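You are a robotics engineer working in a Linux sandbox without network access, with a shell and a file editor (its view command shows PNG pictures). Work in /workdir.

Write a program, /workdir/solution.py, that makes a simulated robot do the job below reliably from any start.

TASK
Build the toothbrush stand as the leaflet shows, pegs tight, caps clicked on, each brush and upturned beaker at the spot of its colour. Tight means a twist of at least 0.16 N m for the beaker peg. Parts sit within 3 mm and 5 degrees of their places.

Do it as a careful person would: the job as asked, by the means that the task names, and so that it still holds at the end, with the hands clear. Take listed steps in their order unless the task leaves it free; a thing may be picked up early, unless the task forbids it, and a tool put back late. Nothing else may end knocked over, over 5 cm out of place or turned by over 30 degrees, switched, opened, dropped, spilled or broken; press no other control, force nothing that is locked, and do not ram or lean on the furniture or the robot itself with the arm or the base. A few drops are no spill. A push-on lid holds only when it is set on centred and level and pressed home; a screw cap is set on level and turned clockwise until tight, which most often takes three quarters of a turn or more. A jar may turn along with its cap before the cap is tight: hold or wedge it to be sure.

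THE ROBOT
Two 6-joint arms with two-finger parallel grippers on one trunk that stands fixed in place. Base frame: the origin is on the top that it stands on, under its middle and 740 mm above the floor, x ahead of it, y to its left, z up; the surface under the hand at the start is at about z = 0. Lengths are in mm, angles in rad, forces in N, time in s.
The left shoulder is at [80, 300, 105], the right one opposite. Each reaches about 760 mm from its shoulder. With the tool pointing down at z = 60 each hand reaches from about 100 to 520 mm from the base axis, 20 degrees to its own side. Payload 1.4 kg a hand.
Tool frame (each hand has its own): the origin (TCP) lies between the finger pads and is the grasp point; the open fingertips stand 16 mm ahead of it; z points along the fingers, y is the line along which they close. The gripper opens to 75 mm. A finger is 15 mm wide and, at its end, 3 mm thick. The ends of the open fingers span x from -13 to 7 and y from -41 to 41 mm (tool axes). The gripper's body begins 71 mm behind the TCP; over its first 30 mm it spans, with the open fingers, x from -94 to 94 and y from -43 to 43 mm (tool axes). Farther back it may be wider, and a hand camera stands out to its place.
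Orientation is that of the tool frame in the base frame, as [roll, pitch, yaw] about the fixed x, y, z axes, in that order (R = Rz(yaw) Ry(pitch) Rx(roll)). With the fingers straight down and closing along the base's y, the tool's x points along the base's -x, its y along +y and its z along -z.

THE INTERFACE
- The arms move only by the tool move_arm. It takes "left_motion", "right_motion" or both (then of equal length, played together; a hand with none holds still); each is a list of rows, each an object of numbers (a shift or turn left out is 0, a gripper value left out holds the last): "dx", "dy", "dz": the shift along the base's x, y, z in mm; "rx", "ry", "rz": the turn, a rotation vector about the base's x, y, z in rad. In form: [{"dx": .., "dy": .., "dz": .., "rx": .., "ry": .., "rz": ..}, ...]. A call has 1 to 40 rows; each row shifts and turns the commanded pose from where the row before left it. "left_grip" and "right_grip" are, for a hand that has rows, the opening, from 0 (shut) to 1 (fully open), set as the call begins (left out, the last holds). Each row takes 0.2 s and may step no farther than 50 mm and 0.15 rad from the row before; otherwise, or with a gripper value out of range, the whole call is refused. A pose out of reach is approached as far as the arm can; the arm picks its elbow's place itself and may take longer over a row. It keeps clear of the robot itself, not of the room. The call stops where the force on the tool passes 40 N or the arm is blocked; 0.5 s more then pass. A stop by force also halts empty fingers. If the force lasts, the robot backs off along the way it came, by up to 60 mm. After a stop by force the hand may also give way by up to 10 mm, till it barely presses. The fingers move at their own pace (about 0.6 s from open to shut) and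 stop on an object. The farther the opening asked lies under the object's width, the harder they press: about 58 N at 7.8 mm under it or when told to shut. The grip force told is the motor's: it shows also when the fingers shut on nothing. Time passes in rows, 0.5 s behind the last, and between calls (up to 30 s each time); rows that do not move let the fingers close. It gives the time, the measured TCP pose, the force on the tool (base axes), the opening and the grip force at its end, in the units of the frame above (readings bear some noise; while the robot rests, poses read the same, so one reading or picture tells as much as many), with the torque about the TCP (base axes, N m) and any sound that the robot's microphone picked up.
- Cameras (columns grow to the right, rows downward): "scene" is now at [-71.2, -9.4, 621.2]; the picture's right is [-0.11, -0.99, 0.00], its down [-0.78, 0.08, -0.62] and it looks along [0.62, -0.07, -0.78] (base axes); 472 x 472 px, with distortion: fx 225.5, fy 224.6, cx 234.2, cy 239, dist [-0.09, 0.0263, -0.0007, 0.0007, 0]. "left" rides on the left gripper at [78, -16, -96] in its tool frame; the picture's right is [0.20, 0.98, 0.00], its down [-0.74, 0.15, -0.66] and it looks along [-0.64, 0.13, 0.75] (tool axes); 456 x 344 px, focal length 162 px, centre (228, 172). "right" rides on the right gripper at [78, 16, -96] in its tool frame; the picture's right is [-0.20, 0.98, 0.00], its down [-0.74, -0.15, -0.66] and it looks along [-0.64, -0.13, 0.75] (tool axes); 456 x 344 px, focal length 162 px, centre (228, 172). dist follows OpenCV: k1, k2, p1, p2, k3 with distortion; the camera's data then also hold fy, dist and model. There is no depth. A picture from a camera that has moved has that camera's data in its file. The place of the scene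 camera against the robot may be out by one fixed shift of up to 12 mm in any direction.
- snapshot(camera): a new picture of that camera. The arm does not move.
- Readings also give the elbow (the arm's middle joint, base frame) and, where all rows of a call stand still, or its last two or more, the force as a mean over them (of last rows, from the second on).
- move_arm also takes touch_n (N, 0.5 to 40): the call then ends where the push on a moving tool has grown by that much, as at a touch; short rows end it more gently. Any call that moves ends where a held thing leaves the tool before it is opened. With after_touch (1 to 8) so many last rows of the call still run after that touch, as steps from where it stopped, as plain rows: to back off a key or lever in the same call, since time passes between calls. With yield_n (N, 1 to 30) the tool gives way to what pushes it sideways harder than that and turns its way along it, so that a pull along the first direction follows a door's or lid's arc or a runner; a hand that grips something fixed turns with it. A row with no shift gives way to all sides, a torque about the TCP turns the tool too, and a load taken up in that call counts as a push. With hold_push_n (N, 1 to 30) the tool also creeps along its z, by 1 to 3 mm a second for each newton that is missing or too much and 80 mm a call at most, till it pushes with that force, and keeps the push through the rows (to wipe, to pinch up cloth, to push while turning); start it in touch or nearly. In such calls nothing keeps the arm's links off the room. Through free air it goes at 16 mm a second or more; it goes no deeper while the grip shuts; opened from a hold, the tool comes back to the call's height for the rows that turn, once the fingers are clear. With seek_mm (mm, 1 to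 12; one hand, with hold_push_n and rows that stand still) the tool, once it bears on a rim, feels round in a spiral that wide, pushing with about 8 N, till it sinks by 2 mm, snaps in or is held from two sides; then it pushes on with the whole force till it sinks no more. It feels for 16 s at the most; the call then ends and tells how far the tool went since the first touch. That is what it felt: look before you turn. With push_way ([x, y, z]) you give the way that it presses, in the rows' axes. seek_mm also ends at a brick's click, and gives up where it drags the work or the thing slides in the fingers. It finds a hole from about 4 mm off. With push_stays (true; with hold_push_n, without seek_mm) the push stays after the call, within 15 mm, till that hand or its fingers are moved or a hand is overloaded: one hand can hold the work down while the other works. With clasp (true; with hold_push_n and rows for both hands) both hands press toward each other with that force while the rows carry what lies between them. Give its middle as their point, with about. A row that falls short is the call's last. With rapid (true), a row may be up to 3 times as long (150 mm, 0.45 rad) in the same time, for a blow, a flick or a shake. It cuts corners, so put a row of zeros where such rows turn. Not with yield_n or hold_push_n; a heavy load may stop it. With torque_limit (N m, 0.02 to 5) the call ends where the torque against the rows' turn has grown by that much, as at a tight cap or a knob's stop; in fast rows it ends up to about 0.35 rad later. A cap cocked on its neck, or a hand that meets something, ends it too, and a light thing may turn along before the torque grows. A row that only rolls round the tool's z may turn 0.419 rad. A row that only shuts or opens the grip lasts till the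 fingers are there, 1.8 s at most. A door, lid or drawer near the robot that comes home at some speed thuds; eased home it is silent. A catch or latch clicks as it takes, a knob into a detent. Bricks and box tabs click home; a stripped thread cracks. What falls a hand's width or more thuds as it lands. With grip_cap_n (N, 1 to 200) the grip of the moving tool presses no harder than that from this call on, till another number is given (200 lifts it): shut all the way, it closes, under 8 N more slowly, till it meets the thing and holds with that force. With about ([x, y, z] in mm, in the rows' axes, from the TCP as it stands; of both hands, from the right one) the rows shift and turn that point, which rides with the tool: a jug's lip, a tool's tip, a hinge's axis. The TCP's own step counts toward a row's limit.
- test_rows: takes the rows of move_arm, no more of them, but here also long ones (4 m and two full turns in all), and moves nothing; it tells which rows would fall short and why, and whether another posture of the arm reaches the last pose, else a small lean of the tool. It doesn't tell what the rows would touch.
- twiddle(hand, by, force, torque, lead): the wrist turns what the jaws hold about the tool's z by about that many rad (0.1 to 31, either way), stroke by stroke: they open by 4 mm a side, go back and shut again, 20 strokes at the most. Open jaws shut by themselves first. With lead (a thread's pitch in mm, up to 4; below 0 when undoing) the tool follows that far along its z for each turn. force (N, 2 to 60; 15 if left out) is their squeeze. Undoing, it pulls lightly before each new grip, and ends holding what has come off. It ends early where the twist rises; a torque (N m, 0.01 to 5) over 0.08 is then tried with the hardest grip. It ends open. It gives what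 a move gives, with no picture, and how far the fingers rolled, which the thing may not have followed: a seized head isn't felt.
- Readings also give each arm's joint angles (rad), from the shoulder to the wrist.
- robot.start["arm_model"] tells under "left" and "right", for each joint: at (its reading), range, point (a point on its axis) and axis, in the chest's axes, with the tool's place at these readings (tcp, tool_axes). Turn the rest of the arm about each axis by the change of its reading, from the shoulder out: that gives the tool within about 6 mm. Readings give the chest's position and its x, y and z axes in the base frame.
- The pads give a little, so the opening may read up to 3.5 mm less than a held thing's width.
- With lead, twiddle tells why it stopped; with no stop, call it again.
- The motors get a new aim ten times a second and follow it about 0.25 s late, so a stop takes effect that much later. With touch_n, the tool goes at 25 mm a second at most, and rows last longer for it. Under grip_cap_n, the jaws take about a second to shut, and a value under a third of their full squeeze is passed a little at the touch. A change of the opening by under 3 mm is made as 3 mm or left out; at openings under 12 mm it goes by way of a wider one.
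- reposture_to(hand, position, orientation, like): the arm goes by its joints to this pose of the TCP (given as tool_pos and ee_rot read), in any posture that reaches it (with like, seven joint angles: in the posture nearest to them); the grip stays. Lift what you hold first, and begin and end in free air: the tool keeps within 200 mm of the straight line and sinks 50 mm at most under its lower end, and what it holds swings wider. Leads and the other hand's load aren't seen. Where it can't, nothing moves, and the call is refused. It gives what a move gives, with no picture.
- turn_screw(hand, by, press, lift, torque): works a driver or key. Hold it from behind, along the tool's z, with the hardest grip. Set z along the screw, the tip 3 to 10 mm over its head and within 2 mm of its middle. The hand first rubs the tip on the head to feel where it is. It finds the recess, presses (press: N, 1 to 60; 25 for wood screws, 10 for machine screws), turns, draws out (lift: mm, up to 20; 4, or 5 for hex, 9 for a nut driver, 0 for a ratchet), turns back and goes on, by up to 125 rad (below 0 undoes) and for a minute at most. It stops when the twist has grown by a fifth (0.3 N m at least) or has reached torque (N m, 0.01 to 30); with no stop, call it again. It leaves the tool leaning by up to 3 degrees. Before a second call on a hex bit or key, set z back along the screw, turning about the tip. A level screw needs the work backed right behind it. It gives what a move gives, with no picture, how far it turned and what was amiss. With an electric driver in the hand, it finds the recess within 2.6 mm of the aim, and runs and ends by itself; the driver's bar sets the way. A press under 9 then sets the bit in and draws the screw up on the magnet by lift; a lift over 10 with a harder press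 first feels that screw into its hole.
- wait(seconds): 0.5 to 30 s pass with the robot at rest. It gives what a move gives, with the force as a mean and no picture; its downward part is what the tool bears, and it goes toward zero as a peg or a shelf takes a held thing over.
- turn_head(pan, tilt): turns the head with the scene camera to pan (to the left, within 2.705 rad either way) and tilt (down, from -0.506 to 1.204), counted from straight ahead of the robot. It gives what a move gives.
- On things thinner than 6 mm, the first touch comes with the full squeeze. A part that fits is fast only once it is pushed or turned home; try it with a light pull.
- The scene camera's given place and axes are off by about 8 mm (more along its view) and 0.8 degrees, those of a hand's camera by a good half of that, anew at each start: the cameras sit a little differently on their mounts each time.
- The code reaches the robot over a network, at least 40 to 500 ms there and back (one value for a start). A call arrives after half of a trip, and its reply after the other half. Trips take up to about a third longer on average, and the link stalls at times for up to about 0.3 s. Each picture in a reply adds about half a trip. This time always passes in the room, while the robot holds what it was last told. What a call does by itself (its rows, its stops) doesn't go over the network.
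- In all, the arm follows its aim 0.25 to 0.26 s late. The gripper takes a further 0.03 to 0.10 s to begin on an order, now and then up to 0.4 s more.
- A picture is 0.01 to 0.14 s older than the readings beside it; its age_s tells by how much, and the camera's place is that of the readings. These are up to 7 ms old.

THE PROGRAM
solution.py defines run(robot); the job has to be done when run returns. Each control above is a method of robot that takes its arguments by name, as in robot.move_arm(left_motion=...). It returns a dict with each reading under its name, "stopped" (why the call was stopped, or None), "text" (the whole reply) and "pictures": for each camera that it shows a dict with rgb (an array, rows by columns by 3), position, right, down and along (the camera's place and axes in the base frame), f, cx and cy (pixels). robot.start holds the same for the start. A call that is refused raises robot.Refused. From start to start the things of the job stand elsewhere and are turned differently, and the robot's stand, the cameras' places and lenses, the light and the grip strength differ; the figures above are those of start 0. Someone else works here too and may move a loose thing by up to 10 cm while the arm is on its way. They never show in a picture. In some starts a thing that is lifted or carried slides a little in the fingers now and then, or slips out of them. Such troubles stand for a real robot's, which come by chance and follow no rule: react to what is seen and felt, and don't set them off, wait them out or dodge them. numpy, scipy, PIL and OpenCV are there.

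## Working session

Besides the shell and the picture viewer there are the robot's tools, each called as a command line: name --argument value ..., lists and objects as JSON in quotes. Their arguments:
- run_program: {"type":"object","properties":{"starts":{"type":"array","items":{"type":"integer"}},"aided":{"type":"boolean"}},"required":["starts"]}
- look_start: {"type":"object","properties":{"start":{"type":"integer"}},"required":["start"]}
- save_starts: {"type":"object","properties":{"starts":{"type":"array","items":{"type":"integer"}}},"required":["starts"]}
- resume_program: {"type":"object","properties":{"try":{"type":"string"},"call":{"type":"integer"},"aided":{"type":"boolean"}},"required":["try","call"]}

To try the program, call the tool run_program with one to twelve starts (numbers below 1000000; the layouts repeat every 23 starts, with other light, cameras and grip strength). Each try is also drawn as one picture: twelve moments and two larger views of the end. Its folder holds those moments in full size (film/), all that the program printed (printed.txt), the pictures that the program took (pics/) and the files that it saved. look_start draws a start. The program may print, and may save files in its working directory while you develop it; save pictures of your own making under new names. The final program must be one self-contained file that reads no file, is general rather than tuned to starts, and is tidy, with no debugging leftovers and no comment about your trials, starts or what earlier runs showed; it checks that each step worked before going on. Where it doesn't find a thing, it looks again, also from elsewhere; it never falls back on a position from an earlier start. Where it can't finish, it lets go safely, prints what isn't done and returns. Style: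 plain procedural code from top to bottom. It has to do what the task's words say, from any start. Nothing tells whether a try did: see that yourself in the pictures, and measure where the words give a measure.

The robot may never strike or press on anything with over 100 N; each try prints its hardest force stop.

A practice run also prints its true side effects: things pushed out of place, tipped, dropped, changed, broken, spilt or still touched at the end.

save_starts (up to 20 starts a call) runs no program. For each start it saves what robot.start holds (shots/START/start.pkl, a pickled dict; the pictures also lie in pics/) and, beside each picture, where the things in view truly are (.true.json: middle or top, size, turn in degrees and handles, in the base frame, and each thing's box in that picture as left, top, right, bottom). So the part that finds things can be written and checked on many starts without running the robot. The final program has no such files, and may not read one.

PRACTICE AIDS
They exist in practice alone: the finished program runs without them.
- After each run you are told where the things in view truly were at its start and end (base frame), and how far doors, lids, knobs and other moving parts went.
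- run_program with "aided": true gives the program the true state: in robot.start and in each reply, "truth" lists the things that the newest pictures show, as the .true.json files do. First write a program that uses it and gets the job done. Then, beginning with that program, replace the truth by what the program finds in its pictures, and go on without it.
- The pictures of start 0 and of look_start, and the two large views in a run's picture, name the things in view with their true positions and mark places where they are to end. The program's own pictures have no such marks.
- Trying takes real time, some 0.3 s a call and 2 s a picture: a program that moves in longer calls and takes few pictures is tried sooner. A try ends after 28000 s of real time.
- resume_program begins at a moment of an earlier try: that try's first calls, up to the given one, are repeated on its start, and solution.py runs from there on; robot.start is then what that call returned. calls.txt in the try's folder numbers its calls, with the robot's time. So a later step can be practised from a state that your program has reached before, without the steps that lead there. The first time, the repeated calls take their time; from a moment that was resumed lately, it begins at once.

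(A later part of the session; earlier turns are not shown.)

run_program --starts '[0]' --aided true

```text
start 0: the program ran to its end; ended at 21 s after 23 calls; force stops 0; side effects: none; picture: runs/005_start0/film.png
truly, at the start (base frame, mm): drip dish middle [486.0, 249.0, 10.0], turned 94.0 degrees; brush bridge middle [436.0, -156.0, 6.0], turned 128.0 degrees; bamboo post middle [378.0, 243.0, 65.0], turned -90.0 degrees; bamboo post middle [378.0, 187.0, 65.0], turned -90.0 degrees; green beaker middle [374.0, -525.0, 43.0], turned -119.0 degrees; orange beaker middle [231.0, -334.0, 43.0], turned 126.0 degrees; red toothbrush middle [365.0, -355.0, 97.0], turned -90.0 degrees; yellow toothbrush middle [365.0, -435.0, 97.0], turned -90.0 degrees; pink toothbrush middle [365.0, -315.0, 97.0], turned -90.0 degrees; black toothbrush middle [365.0, -395.0, 97.0], turned -90.0 degrees; post cap middle [132.0, 37.0, 9.0], turned 167.0 degrees; beaker peg middle [163.0, 344.0, 16.0], turned 74.0 degrees; post cap middle [181.0, 238.0, 9.0], turned 179.0 degrees; beaker peg middle [375.0, 317.0, 16.0], turned -45.0 degrees; mouthwash bottle middle [703.0, 470.0, 107.0], turned -95.0 degrees; lid middle [703.0, 470.0, 202.0], turned -95.0 degrees
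truly, at the end (base frame, mm): drip dish middle [486.0, 249.0, 10.0], turned 94.0 degrees; brush bridge middle [436.0, -156.0, 6.0], turned 128.0 degrees; bamboo post middle [378.0, 243.0, 65.0], turned -90.0 degrees; bamboo post middle [378.0, 187.0, 65.0], turned -90.0 degrees; green beaker middle [374.0, -525.0, 43.0], turned -119.0 degrees; orange beaker middle [231.0, -334.0, 43.0], turned 126.0 degrees; red toothbrush middle [365.0, -355.0, 97.0], turned -90.0 degrees; yellow toothbrush middle [365.0, -435.0, 97.0], turned -90.0 degrees; pink toothbrush middle [365.0, -315.0, 97.0], turned -90.0 degrees; black toothbrush middle [365.0, -395.0, 97.0], turned -90.0 degrees; post cap middle [132.0, 37.0, 9.0], turned 167.0 degrees; beaker peg middle [163.0, 344.0, 16.0], turned 74.0 degrees; post cap middle [181.0, 238.0, 9.0], turned 179.0 degrees; beaker peg middle [375.0, 317.0, 16.0], turned -45.0 degrees; lid middle [703.0, 470.0, 202.0], turned -95.0 degrees; mouthwash bottle middle [703.0, 470.0, 107.0], turned -95.0 degrees
 0.05]
left_finger_gap: 74.9
left_grasp_force: 0.1
left_joint angles: [0.007, 0.099, 0.0, 1.508, 1.251, 1.564, 0.012]
left_elbow: [106.1, 300.2, 367.9]
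right_tool_pos: [251.9, -487.6, 118.6]
right_ee_rot: [-3.135, -0.006, -3.138]
right_force: [0.1, 0.4, 0.5]
right_wrist_torque: [0.01, -0.02, 0.01]
right_finger_gap: 74.9
right_grasp_force: 0.2
right_joint angles: [-0.667, 0.112, 0.0, 1.735, 1.297, 1.58, -0.67]
right_elbow: [98.9, -329.9, 367.0]
left joints allow a turn about the tool's z of: [2.094, -2.094]
chest position: [0.2, 0.1, 105.0]
chest axes: [[1.0, 0.0, 0.0], [0.0, 1.0, 0.0], [0.0, 0.0, 1.0]]
head pan, tilt: [-0.105, 0.902]
dict_keys(['stopped', 'text', 'time_s', 'left_tool_pos', 'left_ee_rot', 'left_force', 'left_wrist_torque', 'left_finger_gap', 'left_grasp_force', 'left_joint angles', 'left_elbow', 'right_tool_pos', 'right_ee_rot', 'right_force', 'right_wrist_torque', 'right_finger_gap', 'right_grasp_force', 'right_joint angles', 'right_elbow', "left joints allow a turn about the tool's z of", 'chest position', 'chest axes', 'head pan, tilt', 'truth', 'pictures'])
snap left 0.84
taken
dict_keys(['stopped', 'text', 'taken', 'truth', 'pictures'])
go left [340. 120. 180.] -> [339.9, 120.8, 179.5] [-0.006  0.001 -0.008] [-3.6, 2.1, -3.4] None [] 3.6 4.66
snap left 0.85
go left [300.  20. 160.] -> [310.9, 43.7, 164.3] [-0.042 -0.073  0.011] [-3.3, 4.1, -3.8] None [] 5.2 2.67
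snap left 1.11
go left [300.  20.  80.] -> [305.1, 48.2, 78.9] [-0.003 -0.032  0.012] [4.6, -4.7, 0.9] None [] 6.6 2.28
snap left 0.83
go left [300.  70.  70.] -> [307.6, 92.7, 70.5] [ 0.008 -0.046 -0.012] [4.0, -3.6, 1.1] None [] 8.4 2.84
snap left 0.8
go left [300.  20. 160.] -> [310.1, 46.3, 166.3] [-0.046 -0.08   0.039] [-4.5, 5.4, -3.9] None [] 10.5 3.57
snap left 1.1
go left [470.  80. 150.] -> [470.9, 104.0, 156.6] [-0.007 -0.053  0.002] [-6.4, 3.3, -4.3] None [] 12.7 4.19
snap left 0.74
go left [500.  60. 230.] -> [498.8, 93.0, 205.5] [-0.032 -0.039  0.016] [-2.0, 1.6, 0.3] None [] 13.9 2.27
snap left 0.92
go left [500. -60. 230.] -> [493.3, 82.6, 204.6] [-0.018  0.063  0.01 ] [-3.0, 1.6, -0.6] None [] 14.9 1.58
snap left 0.81
go left [470. -90. 120.] -> [468.3, 60.5, 103.7] [-0.005  0.008  0.02 ] [-0.6, 0.6, 1.7] None [] 16.5 2.79
snap left 1.21
go left [340. 120. 180.] -> [341.3, 265.5, 157.3] [0.023 0.027 0.056] [3.5, -0.6, 2.2] None [] 19.2 5.02
go left [380. 300. 175.] -> [373.1, 445.7, 149.0] [0.001 0.042 0.022] [-3.7, -2.5, -2.9] None [] 21.2 3.78
snap left 0.74
```

```bash
cd /workdir; ls runs/005_start0 runs/005_start0/pics; cat runs/005_start0/calls.txt | head -30; python3 - <<'E'
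import pickle
L=pickle.load(open('runs/005_start0/log.pkl','rb'))
for e in L:
    if e[0]=='go':
        r=e[-1]; print(r['left_joint angles'],r['left_tool_pos'],r['left_ee_rot'],[ (k,v) for k,v in r.items() if k not in L[0][-1]], [l for l in r['text'].split('\n') if ':' not in l or len(l)>80])
print(L[1][-1]['truth'])
E
python3 - <<'E'
from PIL import Image
import glob
fs=sorted(glob.glob('/workdir/runs/005_start0/pics/*left.png'))
M=Image.new('RGB',(456*4,344*3))
for i,f in enumerate(fs[:12]): M.paste(Image.open(f),((i%4)*456,(i//4)*344))
M.save('/workdir/v/a.png')
E
```

```text
runs/005_start0:
calls.txt
film
film.png
log.pkl
pics
printed.txt
solution.py

runs/005_start0/pics:
000_left.json
000_left.png
000_right.json
000_right.png
000_scene.json
000_scene.png
002_left.json
002_left.png
004_left.json
004_left.png
007_left.json
007_left.png
009_left.json
009_left.png
011_left.json
011_left.png
014_left.json
014_left.png
016_left.json
016_left.png
018_left.json
018_left.png
020_left.json
020_left.png
023_left.json
023_left.png
026_left.json
026_left.png
1 1.2 s move_arm
2 1.3 s snapshot
3 3.6 s move_arm
4 3.8 s snapshot
5 5.2 s move_arm
6 5.3 s snapshot
7 6.6 s move_arm
8 6.8 s snapshot
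9 8.4 s move_arm
10 8.6 s snapshot
11 10.5 s move_arm
12 10.6 s snapshot
13 12.7 s move_arm
14 12.8 s snapshot
15 13.9 s move_arm
16 14.1 s snapshot
17 14.9 s move_arm
18 15.1 s snapshot
19 16.5 s move_arm
20 16.6 s snapshot
21 19.2 s move_arm
22 21.2 s move_arm
23 21.3 s snapshot
[0.007, 0.099, 0.0, 1.508, 1.251, 1.564, 0.012] [378.2, 295.9, 176.0] [-3.131, 0.285, -3.135] [] []
[0.567, 0.14, 0.0, 1.449, 1.251, 1.583, 0.059] [339.9, 120.8, 179.5] [-3.135, 0.302, 2.636] [] []
[0.782, 0.466, 0.0, 1.079, 1.515, 1.592, 0.192] [310.9, 43.7, 164.3] [3.136, 0.084, 2.552] [('left hand out of reach, approached as far as the arm can', 'row 4 (row 4: joint 4 at its end (1 is at the shoulder); short by 26.0 mm and 0.07 rad)')] ['left hand out of reach, approached as far as the arm can: row 4 (row 4: joint 4 at its end (1 is at the shoulder); short by 26.0 mm and 0.07 rad)']
[0.784, 0.461, 0.0, 1.435, 1.223, 1.592, 0.195] [305.1, 48.2, 78.9] [3.126, 0.028, 2.553] [] []
[0.635, 0.316, 0.0, 1.669, 1.126, 1.604, 0.623] [307.6, 92.7, 70.5] [3.133, 0.046, 3.129] [] []
[0.778, 0.447, 0.0, 1.098, 1.508, 1.597, 0.216] [310.1, 46.3, 166.3] [3.136, 0.092, 2.58] [] []
[0.457, 0.637, 0.0, 0.85, 1.323, 1.689, 0.339] [470.9, 104.0, 156.6] [-3.14, 0.353, 3.044] [] []
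[0.463, 0.815, 0.0, 0.347, 1.51, 1.723, 0.347] [498.8, 93.0, 205.5] [-3.11, 0.492, 3.072] [('left hand out of reach, approached as far as the arm can', 'row 2 (row 2: joint 4 at its end (1 is at the shoulder); short by 11.0 mm and 0.017 rad)')] ['left hand out of reach, approached as far as the arm can: row 2 (row 2: joint 4 at its end (1 is at the shoulder); short by 11.0 mm and 0.017 rad)']
[0.489, 0.824, 0.0, 0.33, 1.524, 1.733, 0.367] [493.3, 82.6, 204.6] [-3.114, 0.489, 3.065] [('left hand out of reach, approached as far as the arm can', 'row 1 (row 1: joint 4 at its end (1 is at the shoulder); short by 20.0 mm and 0.017 rad)')] ['left hand out of reach, approached as far as the arm can: row 1 (row 1: joint 4 at its end (1 is at the shoulder); short by 20.0 mm and 0.017 rad)']
[0.518, 0.948, 0.0, 0.501, 1.517, 1.648, 0.433] [468.3, 60.5, 103.7] [-3.136, 0.192, 3.063] [('left hand out of reach, approached as far as the arm can', 'row 4 (row 4: joint 4 at its end (1 is at the shoulder); short by 9.0 mm and 0.035 rad)')] ['left hand out of reach, approached as far as the arm can: row 4 (row 4: joint 4 at its end (1 is at the shoulder); short by 9.0 mm and 0.035 rad)']
[0.126, -0.026, 0.0, 1.71, 1.203, 1.496, -0.311] [341.3, 265.5, 157.3] [3.133, 0.265, 2.695] [] []
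[-0.435, 0.218, 0.0, 1.473, 1.211, 1.47, -0.401] [373.1, 445.7, 149.0] [3.14, 0.258, -3.12] [] []
[{'name': 'drip dish', 'centre': [486.0, 249.0, 10.0], 'size': [140.0, 32.0, 19.0], 'yaw': 94.0, 'tilt': 0, 'foot_top_z': [0.0, 19.0]}, {'name': 'brush bridge', 'centre': [436.0, -156.0, 6.0], 'size': [204.0, 34.0, 12.0], 'yaw': 128.0, 'tilt': 0, 'foot_top_z': [0.0, 12.0]}, {'name': 'bamboo post', 'centre': [378.0, 243.0, 65.0], 'size': [19.0, 19.0, 115.0], 'yaw': -90.0, 'tilt': 0, 'foot_top_z': [7.0, 122.0]}, {'name': 'bamboo post', 'centre': [378.0, 187.0, 65.0], 'size': [19.0, 19.0, 115.0], 'yaw': -90.0, 'tilt': 0, 'foot_top_z': [7.0, 122.0]}, {'name': 'green beaker', 'centre': [374.0, -525.0, 43.0], 'size': [56.0, 56.0, 86.0], 'yaw': -119.0, 'tilt': 0, 'foot_top_z': [0.0, 86.0]}, {'name': 'orange beaker', 'centre': [231.0, -334.0, 43.0], 'size': [56.0, 56.0, 86.0], 'yaw': 126.0, 'tilt': 0, 'foot_top_z': [0.0, 86.0]}, {'name': 'red toothbrush', 'centre': [365.0, -355.0, 97.0], 'size': [12.0, 18.0, 185.0], 'yaw': -90.0, 'tilt': 0, 'foot_top_z': [4.0, 189.0]}, {'name': 'yellow toothbrush', 'centre': [365.0, -435.0, 97.0], 'size': [12.0, 18.0, 185.0], 'yaw': -90.0, 'tilt': 0, 'foot_top_z': [4.0, 189.0]}, {'name': 'pink toothbrush', 'centre': [365.0, -315.0, 97.0], 'size': [12.0, 18.0, 185.0], 'yaw': -90.0, 'tilt': 0, 'foot_top_z': [4.0, 189.0]}, {'name': 'black toothbrush', 'centre': [365.0, -395.0, 97.0], 'size': [12.0, 18.0, 185.0], 'yaw': -90.0, 'tilt': 0, 'foot_top_z': [4.0, 189.0]}, {'name': 'post cap', 'centre': [132.0, 37.0, 9.0], 'size': [21.0, 21.0, 17.0], 'yaw': 167.0, 'tilt': 0, 'foot_top_z': [0.0, 17.0]}, {'name': 'beaker peg', 'centre': [163.0, 344.0, 16.0], 'size': [36.0, 36.0, 95.0], 'yaw': 74.0, 'tilt': 87, 'foot_top_z': [-4.0, 36.0]}, {'name': 'post cap', 'centre':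 [181.0, 238.0, 9.0], 'size': [21.0, 21.0, 17.0], 'yaw': 179.0, 'tilt': 0, 'foot_top_z': [0.0, 17.0]}, {'name': 'beaker peg', 'centre': [375.0, 317.0, 16.0], 'size': [36.0, 36.0, 95.0], 'yaw': -45.0, 'tilt': 87, 'foot_top_z': [-4.0, 36.0]}, {'name': 'mouthwash bottle', 'centre': [703.0, 470.0, 107.0], 'size': [76.0, 76.0, 213.0], 'yaw': -95.0, 'tilt': 0, 'foot_top_z': [0.0, 213.0]}, {'name': 'stand foot', 'centre': [258.0, -60.0, 16.0], 'size': [360.0, 90.0, 31.0], 'yaw': -90.0, 'tilt': 0, 'foot_top_z': [0.0, 31.0]}]
```

View /workdir/v/a.png

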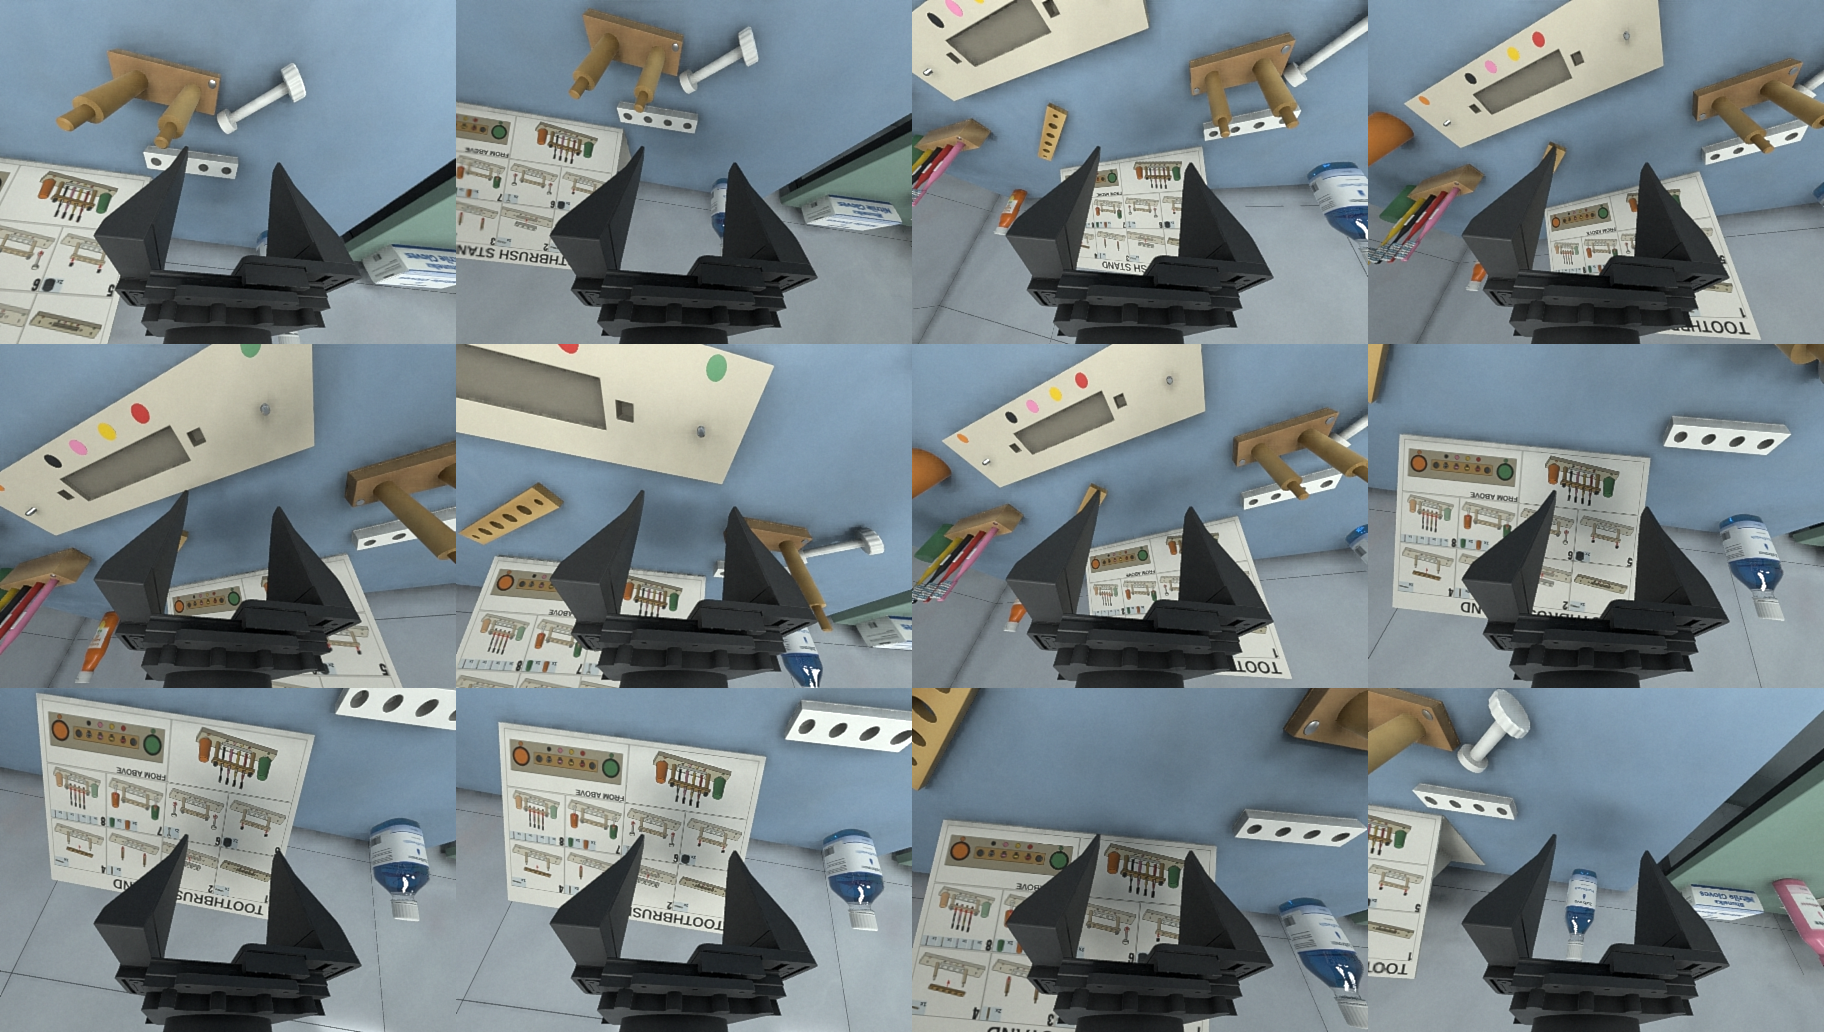

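```bash
cd /workdir; python3 - <<'E'
import cv2,numpy as np
a=cv2.imread('runs/005_start0/pics/018_left.png'); b=cv2.imread('runs/005_start0/pics/020_left.png')
a=cv2.resize(cv2.rotate(a[0:240,20:330],cv2.ROTATE_180),None,fx=5,fy=5,interpolation=cv2.INTER_CUBIC)
cv2.imwrite('v/a.png',a)
E
```

```text
(no output)
```

View /workdir/v/a.png

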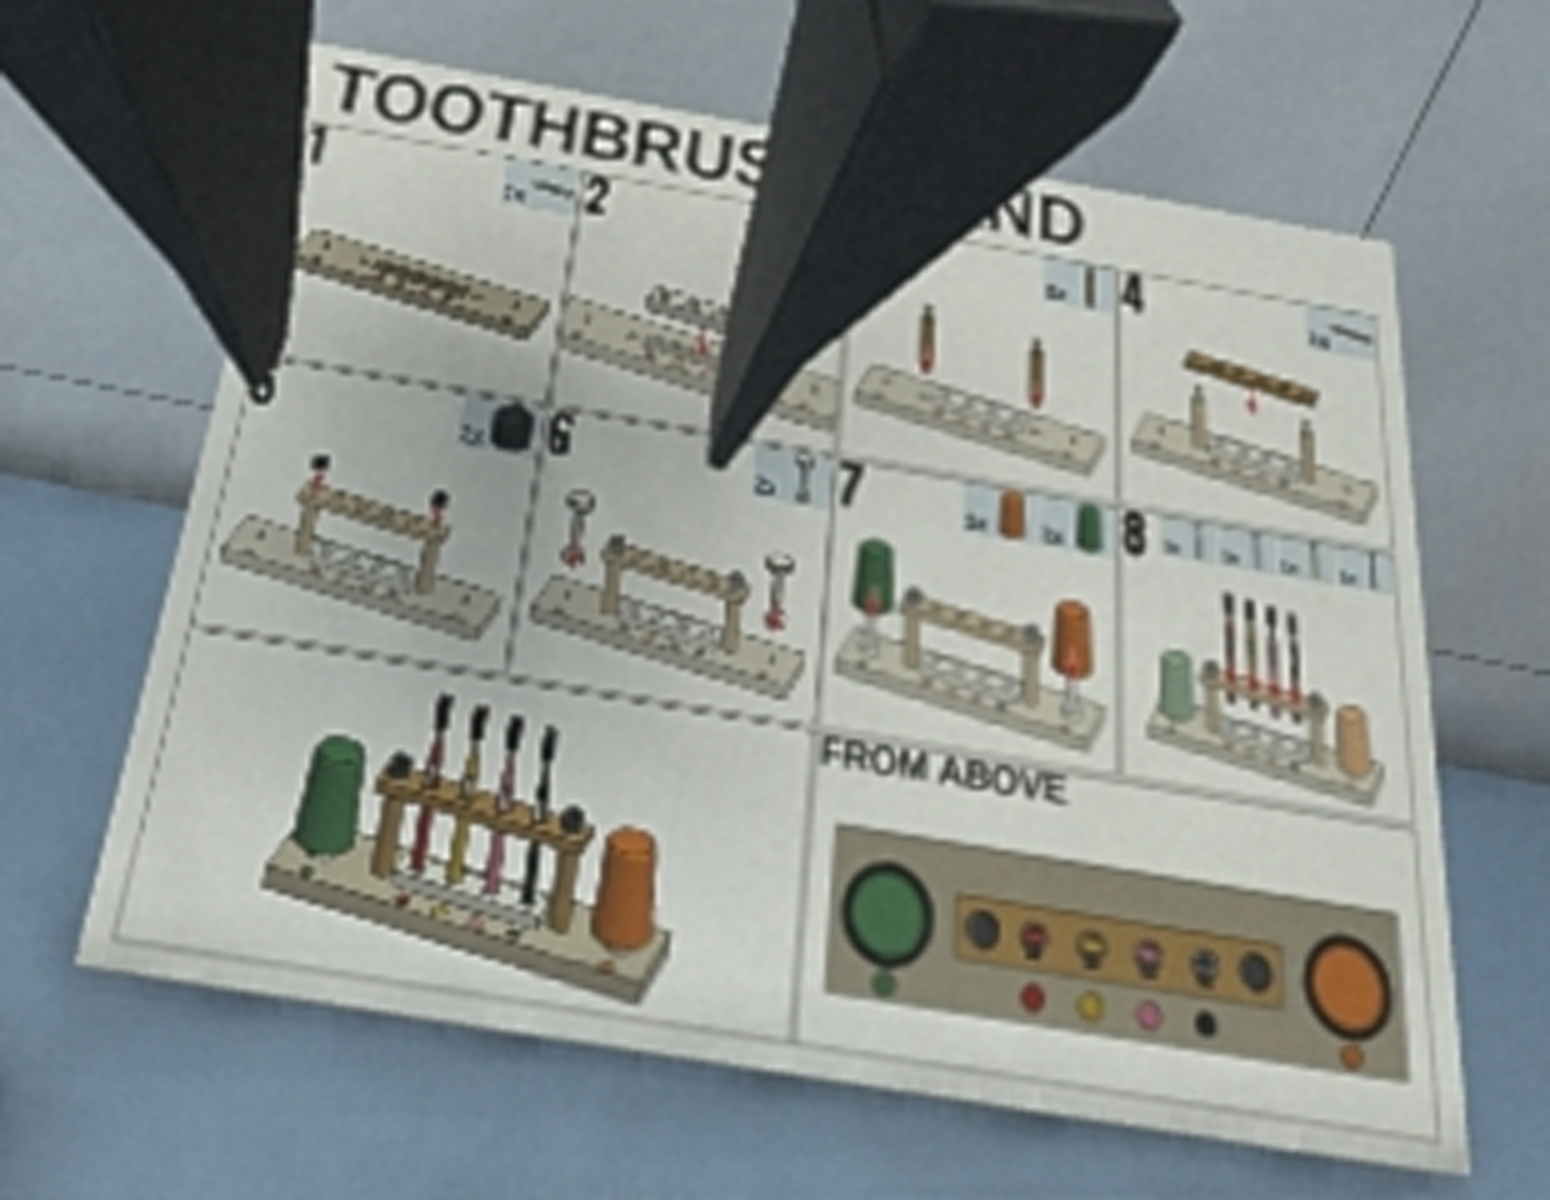

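View /workdir/runs/005_start0/film.png

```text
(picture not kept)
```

```bash
cd /workdir; mkdir -p dev; cat > dev/fitkin.py <<'E'
import numpy as np,pickle,glob
from scipy.spatial.transform import Rotation as Rot
from scipy.optimize import least_squares
D=[]
for s in range(40):
    st=pickle.load(open(f'shots/{s}/start.pkl','rb'))
    for h in('left','right'):
        D.append((h,np.array(st['arm_model'][h]['at']),np.array(st[h+'_tool_pos']),Rot.from_euler('xyz',st[h+'_ee_rot']).as_matrix()))
for e in pickle.load(open('runs/005_start0/log.pkl','rb')):
    if e[0]=='go':
        st=e[-1];h='left'
        D.append((h,np.array(st[h+'_joint angles']),np.array(st[h+'_tool_pos']),Rot.from_euler('xyz',st[h+'_ee_rot']).as_matrix()))
def R(a,t): return Rot.from_rotvec(np.array(a,float)*t).as_matrix()
def fk(h,q,P):
    sg=1 if h=='right' else -1
    L1,L2,b,L3,L4,ox,oy,z0,r0=P[:9]
    p=np.array([60,-300*sg,z0]); M=R([0,0,1],sg*q[0])
    p=p+M@[r0,0,0]; M=M@R([0,1,0],q[1]); p=p+M@[0,0,L1]
    M=M@R([0,1,0],q[3]); p=p+M@R([0,1,0],-b)@[0,0,L2]
    M=M@R([0,1,0],q[4]); p=p+M@[0,0,L3]
    # now local z = approach ; local x = toward -x when pointing down
    M=M@R([1,0,0],sg*(q[5]-np.pi/2))@R([0,0,1],sg*q[6])
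    p=p+M@[ox,oy,L4]
    return p,M
def res(P):
    o=[]
    for h,q,p,M in D:
        a,B=fk(h,q,P); o+=list(a-p)+list(200*Rot.from_matrix(B@M.T).as_rotvec())
    return np.array(o)
P=np.array([264,252.2,0.2402,74,165,44,0,105,20.])
r=res(P).reshape(-1,6); print(np.round(r[[0,1,18,19,-3,-4,-5]],1))
s=least_squares(res,P); print(s.x, np.abs(s.fun).max(), s.fun.std())
E
python3 dev/fitkin.py
```

```text
[[-0.1  0.1  1.3  0.1  0.2 -0.2]
 [ 0.   0.   1.4 -0.1 -0.1  0. ]
 [ 0.1  0.   1.1 -0.1 -0.1 -0. ]
 [-0.6 -0.1  1.  -0.   0.2  0. ]
 [-0.3  0.4  1.4  0.2  0.1  0.2]
 [-1.  -0.1  1.3 -0.2  0.1 -0.1]
 [-0.8 -0.2  0.8  0.2  0.2 -0.3]]
[ 2.64208518e+02  2.52368726e+02  2.40871491e-01  7.29021140e+01
  1.67670124e+02  4.40098915e+01 -2.03039327e-02  1.04937539e+02
  1.98422854e+01] 0.3912807962195828 0.12295667083483351
```

```bash
cd /workdir; cat > dev/lib0.py <<'E'
import numpy as np, pickle, time
from scipy.spatial.transform import Rotation as Rot
LOG=[]
SG={'left':-1,'right':1}
def rpy(r): return Rot.from_euler('xyz',r).as_matrix()
def Rx(t): return Rot.from_rotvec([t,0,0]).as_matrix()
def Ry(t): return Rot.from_rotvec([0,t,0]).as_matrix()
def Rz(t): return Rot.from_rotvec([0,0,t]).as_matrix()
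def T(R,p):
    M=np.eye(4);M[:3,:3]=R;M[:3,3]=p;return M
def tool(yaw,tilt,side=0):
    return Rz(yaw)@Rx(side)@Ry(-tilt)@np.diag([-1.,1,-1])
L1,L2,B,L3,L4,OX=264.1,252.3,0.2407,72.9,167.7,44.
def qof(r,h):
    j=r[h+'_joint angles'];s=SG[h]
    return np.array([s*j[0],j[1],j[3],j[4],s*(j[5]-np.pi/2),s*j[6]])
def fk(h,q):
    p=np.array([60,-300.*SG[h],105]); M=Rz(q[0])
    p=p+M@[20,0,0]; M=M@Ry(q[1]); p=p+M@[0,0,L1]
    M=M@Ry(q[2]); p=p+M@Ry(-B)@[0,0,L2]
    M=M@Ry(q[3]); p=p+M@[0,0,L3]
    M=M@Rx(q[4])@Rz(q[5])
    return T(M,p+M@[OX,0,L4])
LO=np.array([-2.58,-1.53,0.04,-1.53,-1.53,-2.05]);HI=np.array([2.58,2.05,3.05,1.53,1.53,2.05])
def ik(h,P):
    M=P[:3,:3];W=P[:3,3]-M@[OX,0,L4]-[60,-300.*SG[h],105]
    a=np.arctan2(W[1],W[0]);N=Rz(-a)@M
    ph=-np.arcsin(N[1,2]);th=np.arctan2(N[0,2],N[2,2])
    if th<-1: th+=2*np.pi
    ps=np.arctan2(N[1,0],N[1,1])
    r=np.hypot(W[0],W[1])-20-L3*np.sin(th);z=W[2]-L3*np.cos(th)
    c=(r*r+z*z-L1**2-L2**2)/(2*L1*L2)
    if abs(c)>1: return None
    e=np.arccos(c);q1=np.arctan2(r,z)-np.arctan2(L2*np.sin(e),L1+L2*c)
    q=np.array([a,q1,e+B,th-q1-e-B,ph,ps])
    return q if (q>LO).all() and (q<HI).all() else None
class Arm:
    def __init__(s,robot,h):
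        s.r=robot;s.h=h;st=robot.start;s.last=st
        s.cmd=T(rpy(st[h+'_ee_rot']),st[h+'_tool_pos'])
    def path(s,Ps,**kw):
        rows=[];c=s.cmd
        for P in Ps:
            d=P[:3,3]-c[:3,3]; rv=Rot.from_matrix(P[:3,:3]@c[:3,:3].T).as_rotvec()
            n=int(max(1,np.ceil(np.linalg.norm(d)/49),np.ceil(np.linalg.norm(rv)/0.149)))
            rows+=[dict(zip(('dx','dy','dz','rx','ry','rz'),map(float,np.r_[d,rv]/n)))]*n; c=P
        if 'grip' in kw: kw[s.h+'_grip']=kw.pop('grip')
        r=s.r.move_arm(**{s.h+'_motion':rows},**kw)
        s.cmd=c;s.last=r
        LOG.append(('go',s.h,c,kw,r))
        x=[l for l in r['text'].split('\n') if not l.startswith(('left_','right_','time_s','chest','head pan','left joints','right joints'))]
        if x or r['stopped']: print(s.h,r['stopped'],x)
        return r
    def goq(s,q,**kw):
        q0=ik(s.h,s.cmd)
        n=int(max(1,np.ceil(np.abs(q-q0).max()/0.11),np.ceil(np.linalg.norm(fk(s.h,q)[:3,3]-s.cmd[:3,3])/40)))
        return s.path([fk(s.h,q0+(q-q0)*t) for t in np.arange(1,n+1)/n],**kw)
    def go(s,p,R,**kw):
        q=ik(s.h,T(R,p))
        if q is None: print('no ik',s.h,p); return None
        return s.goq(q,**kw)
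    def sync(s,p,R):
        r=s.r.reposture_to(hand=s.h,position=list(map(float,p)),orientation=list(map(float,Rot.from_matrix(R).as_euler('xyz'))))
        s.cmd=T(R,p);s.last=r;LOG.append(('go',s.h,s.cmd,{'rep':1},r));return r
    def snap(s,c=None):
        r=s.r.snapshot(camera=c or s.h); LOG.append(('snap',c or s.h,s.last,r)); return r
def save(): pickle.dump(LOG,open('log.pkl','wb'))
E
cat > dev/e1.py <<'E'
def run(robot):
    rng=np.random.default_rng(int(robot.start['pictures']['scene']['f']*10))
    A={h:Arm(robot,h) for h in SG}
    t0=time.time()
    for h,a in A.items():
        sg=SG[h]
        p=a.cmd[:3,3].copy(); yaw=np.arctan2(p[1]+300*sg,p[0]-60)
        a.sync([p[0],p[1],140],a.cmd[:3,:3])
        a.go([p[0],p[1],260],tool(yaw,0.7))
    for h,a in A.items():
        sg=SG[h]
        a.go([260,-60-sg*100,260],tool(sg*0.7,0.7))
        n=0
        while n<30:
            yaw=sg*rng.uniform(-0.8,2.2);tilt=rng.uniform(-0.1,0.7);side=rng.uniform(-0.4,0.4)
            R=tool(yaw,tilt,side)
            aim=np.array([258+rng.uniform(-30,30),-60+rng.uniform(-100,100),20])
            d=R@np.array([-0.35,0,1]);d/=np.linalg.norm(d)
            cam=aim-d*rng.uniform(200,330)
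            p=cam-R@[78,0,-96]
            q=ik(h,T(R,p))
            if q is None or q[3]>1.48 or p[2]<110 or cam[2]<170: continue
            ok=True;q0=ik(h,a.cmd)
            for t in np.linspace(0,1,8):
                P=fk(h,q0+(q-q0)*t)
                for loc in ([0,0,16],[90,0,-80],[-90,0,-80],[-44,0,-168]):
                    w=P[:3,:3]@loc+P[:3,3]
                    if np.hypot(w[0],w[1])<130 or w[2]<80 or w[0]>480 or (w[0]>270 and w[1]<-220 and w[2]<260) or (w[0]>280 and w[1]>80 and w[2]<190) or (w[1]<-230 and w[2]<150): ok=False
            if not ok: continue
            a.goq(q);a.snap();n+=1
            if n%10==0:
                for k in range(8):
                    P=a.cmd.copy();P[:3,3]+=rng.normal(0,2.5,3);a.path([P])
        a.go([260,-60-sg*100,260],tool(sg*0.7,0.7))
        for g in (0.66,0.33,0.0,1.0):
            a.path([a.cmd]*3,grip=g);a.snap()
        a.go([280,-300*sg,300],tool(0,0.9))
    print('real',time.time()-t0)
    save()
E
cat dev/lib0.py dev/e1.py > solution.py
```

```text
(no output)
```

run_program --starts '[0,3,8,11]'

```text
start 0: the program ran to its end; ended at 245 s after 194 calls; force stops 0; side effects: none; picture: runs/006_start0/film.png
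truly, at the start (base frame, mm): drip dish middle [486.0, 249.0, 10.0], turned 94.0 degrees; brush bridge middle [436.0, -156.0, 6.0], turned 128.0 degrees; bamboo post middle [378.0, 243.0, 65.0], turned -90.0 degrees; bamboo post middle [378.0, 187.0, 65.0], turned -90.0 degrees; green beaker middle [374.0, -525.0, 43.0], turned -119.0 degrees; orange beaker middle [231.0, -334.0, 43.0], turned 126.0 degrees; red toothbrush middle [365.0, -355.0, 97.0], turned -90.0 degrees; yellow toothbrush middle [365.0, -435.0, 97.0], turned -90.0 degrees; pink toothbrush middle [365.0, -315.0, 97.0], turned -90.0 degrees; black toothbrush middle [365.0, -395.0, 97.0], turned -90.0 degrees; post cap middle [132.0, 37.0, 9.0], turned 167.0 degrees; beaker peg middle [163.0, 344.0, 16.0], turned 74.0 degrees; post cap middle [181.0, 238.0, 9.0], turned 179.0 degrees; beaker peg middle [375.0, 317.0, 16.0], turned -45.0 degrees; mouthwash bottle middle [703.0, 470.0, 107.0], turned -95.0 degrees; lid middle [703.0, 470.0, 202.0], turned -95.0 degrees
truly, at the end (base frame, mm): drip dish middle [486.0, 249.0, 10.0], turned 94.0 degrees; brush bridge middle [436.0, -156.0, 6.0], turned 128.0 degrees; bamboo post middle [378.0, 243.0, 65.0], turned -90.0 degrees; bamboo post middle [378.0, 187.0, 65.0], turned -90.0 degrees; green beaker middle [374.0, -525.0, 43.0], turned -119.0 degrees; orange beaker middle [231.0, -334.0, 43.0], turned 126.0 degrees; red toothbrush middle [365.0, -355.0, 97.0], turned -90.0 degrees; yellow toothbrush middle [365.0, -435.0, 97.0], turned -90.0 degrees; pink toothbrush middle [365.0, -315.0, 97.0], turned -90.0 degrees; black toothbrush middle [365.0, -395.0, 97.0], turned -90.0 degrees; post cap middle [132.0, 37.0, 9.0], turned 167.0 degrees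; beaker peg middle [163.0, 344.0, 16.0], turned 74.0 degrees; post cap middle [181.0, 238.0, 9.0], turned 179.0 degrees; beaker peg middle [375.0, 317.0, 16.0], turned -45.0 degrees; stand foot middle [258.0, -60.0, 16.0], turned -90.0 degrees
real 554.7971360683441

start 3: the program ran to its end; ended at 246 s after 194 calls; force stops 0; side effects: none; picture: runs/006_start3/film.png
truly, at the start (base frame, mm): drip dish middle [416.0, 31.0, 10.0], turned -21.0 degrees; brush bridge middle [433.0, -171.0, 6.0], turned 114.0 degrees; bamboo post middle [378.0, 243.0, 65.0], turned -90.0 degrees; bamboo post middle [378.0, 187.0, 65.0], turned -90.0 degrees; green beaker middle [230.0, -504.0, 43.0], turned 167.0 degrees; orange beaker middle [121.0, -169.0, 43.0], turned 175.0 degrees; red toothbrush middle [365.0, -355.0, 97.0], turned -90.0 degrees; yellow toothbrush middle [368.0, -431.0, 97.0], turned -105.0 degrees; pink toothbrush middle [365.0, -315.0, 97.0], turned -90.0 degrees; black toothbrush middle [365.0, -395.0, 97.0], turned -90.0 degrees; post cap middle [159.0, 152.0, 9.0], turned -36.0 degrees; beaker peg middle [276.0, 324.0, 16.0], turned -22.0 degrees; post cap middle [272.0, 191.0, 9.0], turned 90.0 degrees; beaker peg middle [447.0, 283.0, 16.0], turned 96.0 degrees; mouthwash bottle middle [703.0, 470.0, 107.0], turned -95.0 degrees; lid middle [703.0, 470.0, 202.0], turned -95.0 degrees
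truly, at the end (base frame, mm): drip dish middle [416.0, 31.0, 10.0], turned -21.0 degrees; brush bridge middle [433.0, -171.0, 6.0], turned 114.0 degrees; bamboo post middle [378.0, 243.0, 65.0], turned -90.0 degrees; bamboo post middle [378.0, 187.0, 65.0], turned -90.0 degrees; green beaker middle [230.0, -504.0, 43.0], turned 167.0 degrees; orange beaker middle [121.0, -169.0, 43.0], turned 175.0 degrees; red toothbrush middle [365.0, -355.0, 97.0], turned -90.0 degrees; yellow toothbrush middle [368.0, -431.0, 97.0], turned -105.0 degrees; pink toothbrush middle [365.0, -315.0, 97.0], turned -90.0 degrees; black toothbrush middle [365.0, -395.0, 97.0], turned -90.0 degrees; post cap middle [159.0, 152.0, 9.0], turned -36.0 degrees; beaker peg middle [276.0, 324.0, 16.0], turned -22.0 degrees; post cap middle [272.0, 191.0, 9.0], turned 90.0 degrees; beaker peg middle [447.0, 283.0, 16.0], turned 96.0 degrees; stand foot middle [258.0, -60.0, 16.0], turned -90.0 degrees
real 567.5934677124023

start 8: the program ran to its end; ended at 241 s after 194 calls; force stops 0; side effects: none; picture: runs/006_start8/film.png
truly, at the start (base frame, mm): drip dish middle [471.0, -77.0, 10.0], turned -62.0 degrees; brush bridge middle [356.0, -91.0, 6.0], turned -99.0 degrees; bamboo post middle [378.0, 243.0, 65.0], turned -90.0 degrees; bamboo post middle [378.0, 187.0, 65.0], turned -90.0 degrees; green beaker middle [285.0, -531.0, 43.0], turned -61.0 degrees; orange beaker middle [253.0, -393.0, 43.0], turned -165.0 degrees; red toothbrush middle [365.0, -355.0, 97.0], turned -90.0 degrees; yellow toothbrush middle [365.0, -435.0, 97.0], turned -90.0 degrees; pink toothbrush middle [365.0, -315.0, 97.0], turned -90.0 degrees; black toothbrush middle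 [365.0, -395.0, 97.0], turned -90.0 degrees; post cap middle [224.0, 188.0, 9.0], turned -108.0 degrees; beaker peg middle [209.0, 338.0, 16.0], turned 103.0 degrees; post cap middle [288.0, 160.0, 9.0], turned -174.0 degrees; beaker peg middle [441.0, 360.0, 16.0], turned -48.0 degrees; mouthwash bottle middle [703.0, 470.0, 107.0], turned -95.0 degrees; lid middle [703.0, 470.0, 202.0], turned -95.0 degrees
truly, at the end (base frame, mm): drip dish middle [471.0, -77.0, 10.0], turned -62.0 degrees; brush bridge middle [356.0, -91.0, 6.0], turned -99.0 degrees; bamboo post middle [378.0, 243.0, 65.0], turned -90.0 degrees; bamboo post middle [378.0, 187.0, 65.0], turned -90.0 degrees; green beaker middle [285.0, -531.0, 43.0], turned -61.0 degrees; orange beaker middle [253.0, -393.0, 43.0], turned -165.0 degrees; red toothbrush middle [365.0, -355.0, 97.0], turned -90.0 degrees; yellow toothbrush middle [365.0, -435.0, 97.0], turned -90.0 degrees; pink toothbrush middle [365.0, -315.0, 97.0], turned -90.0 degrees; black toothbrush middle [365.0, -395.0, 97.0], turned -90.0 degrees; post cap middle [224.0, 188.0, 9.0], turned -108.0 degrees; beaker peg middle [209.0, 338.0, 16.0], turned 103.0 degrees; post cap middle [288.0, 160.0, 9.0], turned -174.0 degrees; beaker peg middle [441.0, 360.0, 16.0], turned -48.0 degrees; stand foot middle [258.0, -60.0, 16.0], turned -90.0 degrees
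real 543.4571666717529

start 11: the program ran to its end; ended at 224 s after 194 calls; force stops 0; side effects: none; picture: runs/006_start11/film.png
truly, at the start (base frame, mm): drip dish middle [435.0, 64.0, 10.0], turned -131.0 degrees; brush bridge middle [455.0, -232.0, 6.0], turned 118.0 degrees; bamboo post middle [378.0, 243.0, 65.0], turned -90.0 degrees; bamboo post middle [378.0, 187.0, 65.0], turned -90.0 degrees; green beaker middle [289.0, -519.0, 43.0], turned -87.0 degrees; orange beaker middle [195.0, -317.0, 43.0], turned 24.0 degrees; red toothbrush middle [365.0, -355.0, 97.0], turned -90.0 degrees; yellow toothbrush middle [365.0, -435.0, 97.0], turned -90.0 degrees; pink toothbrush middle [365.0, -315.0, 97.0], turned -90.0 degrees; black toothbrush middle [365.0, -395.0, 97.0], turned -90.0 degrees; post cap middle [164.0, 111.0, 9.0], turned 40.0 degrees; beaker peg middle [276.0, 241.0, 16.0], turned 165.0 degrees; post cap middle [182.0, 217.0, 9.0], turned -112.0 degrees; beaker peg middle [196.0, 366.0, 16.0], turned 64.0 degrees; mouthwash bottle middle [703.0, 470.0, 107.0], turned -95.0 degrees; lid middle [703.0, 470.0, 202.0], turned -95.0 degrees
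truly, at the end (base frame, mm): drip dish middle [435.0, 64.0, 10.0], turned -131.0 degrees; brush bridge middle [455.0, -232.0, 6.0], turned 118.0 degrees; bamboo post middle [378.0, 243.0, 65.0], turned -90.0 degrees; bamboo post middle [378.0, 187.0, 65.0], turned -90.0 degrees; green beaker middle [289.0, -519.0, 43.0], turned -87.0 degrees; orange beaker middle [195.0, -317.0, 43.0], turned 24.0 degrees; red toothbrush middle [365.0, -355.0, 97.0], turned -90.0 degrees; yellow toothbrush middle [365.0, -435.0, 97.0], turned -90.0 degrees; pink toothbrush middle [365.0, -315.0, 97.0], turned -90.0 degrees; black toothbrush middle [365.0, -395.0, 97.0], turned -90.0 degrees; post cap middle [164.0, 111.0, 9.0], turned 40.0 degrees; beaker peg middle [276.0, 241.0, 16.0], turned 165.0 degrees; post cap middle [182.0, 217.0, 9.0], turned -112.0 degrees; beaker peg middle [196.0, 366.0, 16.0], turned 64.0 degrees; stand foot middle [258.0, -60.0, 16.0], turned -90.0 degrees
real 511.1197419166565
```

```bash
cd /workdir; cat > dev/an1.py <<'E'
import sys; sys.path.insert(0,'dev')
from lib0 import *
np.set_printoptions(precision=1,suppress=True,linewidth=170)
for run in ('006_start0','006_start8'):
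  L=pickle.load(open(f'runs/{run}/log.pkl','rb'))
  for h in SG:
    prev=None;rows=[]
    for e in L:
        if e[0]=='go' and e[1]==h:
            qc=ik(h,e[2]);r=e[-1];P=T(rpy(r[h+'_ee_rot']),r[h+'_tool_pos']);q=qof(r,h)
            # jacobian
            J=np.zeros((6,6));P0=fk(h,q)
            for i in range(6):
                d=np.zeros(6);d[i]=1e-5;P1=fk(h,q+d)
                J[:3,i]=(P1[:3,3]-P0[:3,3])/1e-2;J[3:,i]=Rot.from_matrix(P1[:3,:3]@P0[:3,:3].T).as_rotvec()/1e-5
            tau=J.T@np.r_[r[h+'_force'],r[h+'_wrist_torque']]
            if prev is not None: rows.append((qc-prev[0],qc-q,q-prev[1],tau,P0[:3,3]-P[:3,3]))
            prev=(qc,q)
    if run=='006_start0' and h=='left':
        for r in rows[4:22]: print(r[0]*1e3,r[1]*1e3,r[3]*10)
    big=np.array([r[0] for r in rows]);err=np.array([r[1] for r in rows]);tau=np.array([r[3] for r in rows])
    print(run,h,'fk err',np.abs([r[4] for r in rows]).max(0))
    for j in range(6):
        m=np.abs(big[:,j])>0.06
        p=err[m&(big[:,j]>0),j]*1e3;n=err[m&(big[:,j]<0),j]*1e3
        k=np.polyfit(err[:,j],tau[:,j],1)
        print('  j',j,'pos %.1f+-%.1f neg %.1f+-%.1f'%(p.mean(),p.std(),n.mean(),n.std()),'tau= %.1f*e+%.2f res %.3f'%(k[0],k[1],np.std(np.polyval(k,err[:,j])-tau[:,j])))
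E
python3 dev/an1.py
```

```text
[ 295.2  894.6 -676.8    2.2  460.9 1466.4] [  5.4  16.6 -26.3  -0.9  15.2  24.3] [-1.6  7.6 20.8 15.3  0.5 -2.4]
[ -24.8  143.6 -300.9  296.    -9.2 -621.8] [ -6.4  13.2 -10.1  12.1   0.  -26.6] [ 1.   6.9 18.6 13.8 -1.8  0.6]
[ 197.4 -187.4  568.1 -461.6  114.1 -760.6] [  7.  -24.2  16.  -28.4  19.1 -33.2] [  4.   -2.1 -14.4 -10.9  -1.3  -0.9]
[ 206.  -242.   112.   128.7  186.3 1457.3] [  9.  -15.2  16.1  13.3  18.5  36.2] [  0.5  -3.7 -14.8 -10.8   1.1   0.6]
[ -197.4   281.6  -356.6   297.6  -379.3 -2069.5] [ -8.4  15.4 -17.6  11.9 -15.9 -33.4] [-0.8  6.2 17.2 10.8 -2.2  2.4]
[-308.6  117.5 -167.  -285.1   23.3 2252.1] [ -5.   17.9 -22.6  -8.1   0.5  33.7] [ 3.4  3.5  9.4  7.6 -1.2 -1.5]
[  289.9   121.     60.3    87.5    81.8 -1624.3] [  6.   12.9  23.7   6.4  14.3 -35.5] [-0.1 -5.4 -4.9 -1.4  0.1  0.1]
[-149.5 -469.6  476.5 -171.9  -72.6 1444.5] [ -9.6 -21.7  22.2 -18.6 -11.4  34. ] [  4.6  -3.2 -13.4  -9.1  -2.4   0.9]
[-10.3  -1.2  -0.4   0.4  -3.  -10. ] [ -5.9 -20.9  16.8 -11.2  -7.4  -1. ] [  2.6  -5.1 -16.7 -10.8  -1.2   1.5]
[-14.4   9.  -19.5   8.8  -4.2 -13.8] [ -6.2 -11.9  -2.6  -2.4  -7.7 -10.8] [ 2.2  3.9  5.6  2.1 -0.8  0.4]
[ 20.8 -12.9   3.6  11.7   6.1  20.1] [  6.6 -23.8   0.9   9.3  -1.5   9.3] [-3.8  2.9 -0.4 -3.5  2.9 -0.3]
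[-11.9 -13.2  11.    0.8  -3.5 -11.4] [ -2.3 -20.9  11.9   6.1  -5.   -0.2] [ 0.3 -0.7 -7.6 -7.   0.1  1. ]
[-17.2   6.2 -17.4   9.3  -5.1 -16.5] [ -3.4 -14.7  -5.5  10.4  -7.1  -8.7] [-0.4  4.3  3.7 -0.6  0.3  0.8]
[ -4.1  11.6 -10.9  -1.1  -1.2  -4. ] [ -5.6  -3.1 -13.4   6.3  -6.3  -8.6] [ 0.   6.9 12.2  5.4  0.4 -0.1]
[ 13.1 -18.7  21.4  -1.2   3.9  12.5] [  1.5 -21.9   8.    6.   -2.4   3.9] [-2.6 -0.3 -6.2 -6.   1.8  0.4]
[ -1.1 -18.8  25.   -6.3  -0.3  -1.1] [  0.4 -21.7  18.   -0.2  -4.8   2.9] [  0.2  -3.  -13.5  -9.9  -0.1   1.1]
[  -41.4   808.7 -1023.9   269.2   183.5  -574.7] [ -7.   26.1 -30.9  25.   16.7 -23.9] [-4.3 12.3 24.4 21.1 -0.9 -0. ]
[ 137.1 -504.2  509.4  121.4 -151.6  -75.2] [  9.1 -12.1  14.5   8.4 -17.9 -12.1] [ -2.4  -7.4 -14.9  -9.3   2.9  -0.2]
006_start0 left fk err [0.9 0.7 0.6]
  j 0 pos 4.3+-3.6 neg -7.3+-5.6 tau= -20.9*e+-0.07 res 0.299
  j 1 pos 17.4+-5.2 neg -15.1+-9.4 tau= 27.8*e+0.23 res 0.457
  j 2 pos 16.3+-4.4 neg -19.7+-8.1 tau= -80.9*e+-0.03 res 0.571
  j 3 pos 17.2+-7.6 neg -22.2+-7.3 tau= 31.7*e+-0.02 res 0.840
  j 4 pos 15.5+-4.0 neg -20.5+-6.4 tau= 0.2*e+-0.00 res 0.151
  j 5 pos 27.5+-8.1 neg -27.6+-8.9 tau= -2.5*e+0.01 res 0.109
006_start0 right fk err [0.8 0.8 0.6]
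  j 0 pos 5.4+-5.9 neg -11.9+-3.9 tau= -28.8*e+-0.16 res 0.237
  j 1 pos 11.2+-4.7 neg -7.5+-5.5 tau= 17.3*e+0.07 res 0.371
  j 2 pos 13.7+-3.7 neg -17.6+-5.6 tau= -71.3*e+0.07 res 0.362
  j 3 pos 13.0+-6.3 neg -17.8+-6.3 tau= 12.2*e+0.04 res 0.641
  j 4 pos 16.6+-8.2 neg -18.5+-5.0 tau= 7.8*e+0.01 res 0.185
  j 5 pos 21.2+-8.6 neg -28.9+-9.9 tau= -2.8*e+-0.01 res 0.091
006_start8 left fk err [0.7 0.9 0.8]
  j 0 pos 6.2+-3.0 neg -4.5+-2.6 tau= -34.9*e+-0.01 res 0.264
  j 1 pos 15.0+-4.8 neg -16.8+-7.2 tau= 25.1*e+0.12 res 0.363
  j 2 pos 16.5+-4.1 neg -15.4+-7.3 tau= -77.3*e+0.10 res 0.627
  j 3 pos 18.8+-6.8 neg -24.4+-7.7 tau= 32.8*e+0.09 res 0.738
  j 4 pos 17.5+-7.1 neg -21.7+-7.1 tau= 1.1*e+0.00 res 0.104
  j 5 pos 22.5+-8.3 neg -24.6+-8.3 tau= -1.5*e+0.01 res 0.077
006_start8 right fk err [0.6 0.6 0.7]
  j 0 pos 9.1+-3.4 neg -8.1+-4.2 tau= -24.6*e+0.02 res 0.234
  j 1 pos 16.4+-4.2 neg -6.0+-6.9 tau= 23.6*e+0.03 res 0.338
  j 2 pos 10.5+-2.9 neg -24.8+-5.4 tau= -67.7*e+-0.32 res 0.401
  j 3 pos 22.8+-4.7 neg -21.1+-5.1 tau= 10.6*e+0.01 res 0.644
  j 4 pos 19.4+-9.2 neg -18.4+-10.4 tau= 2.6*e+-0.02 res 0.202
  j 5 pos 25.6+-8.8 neg -24.1+-12.0 tau= -1.7*e+0.00 res 0.074
```

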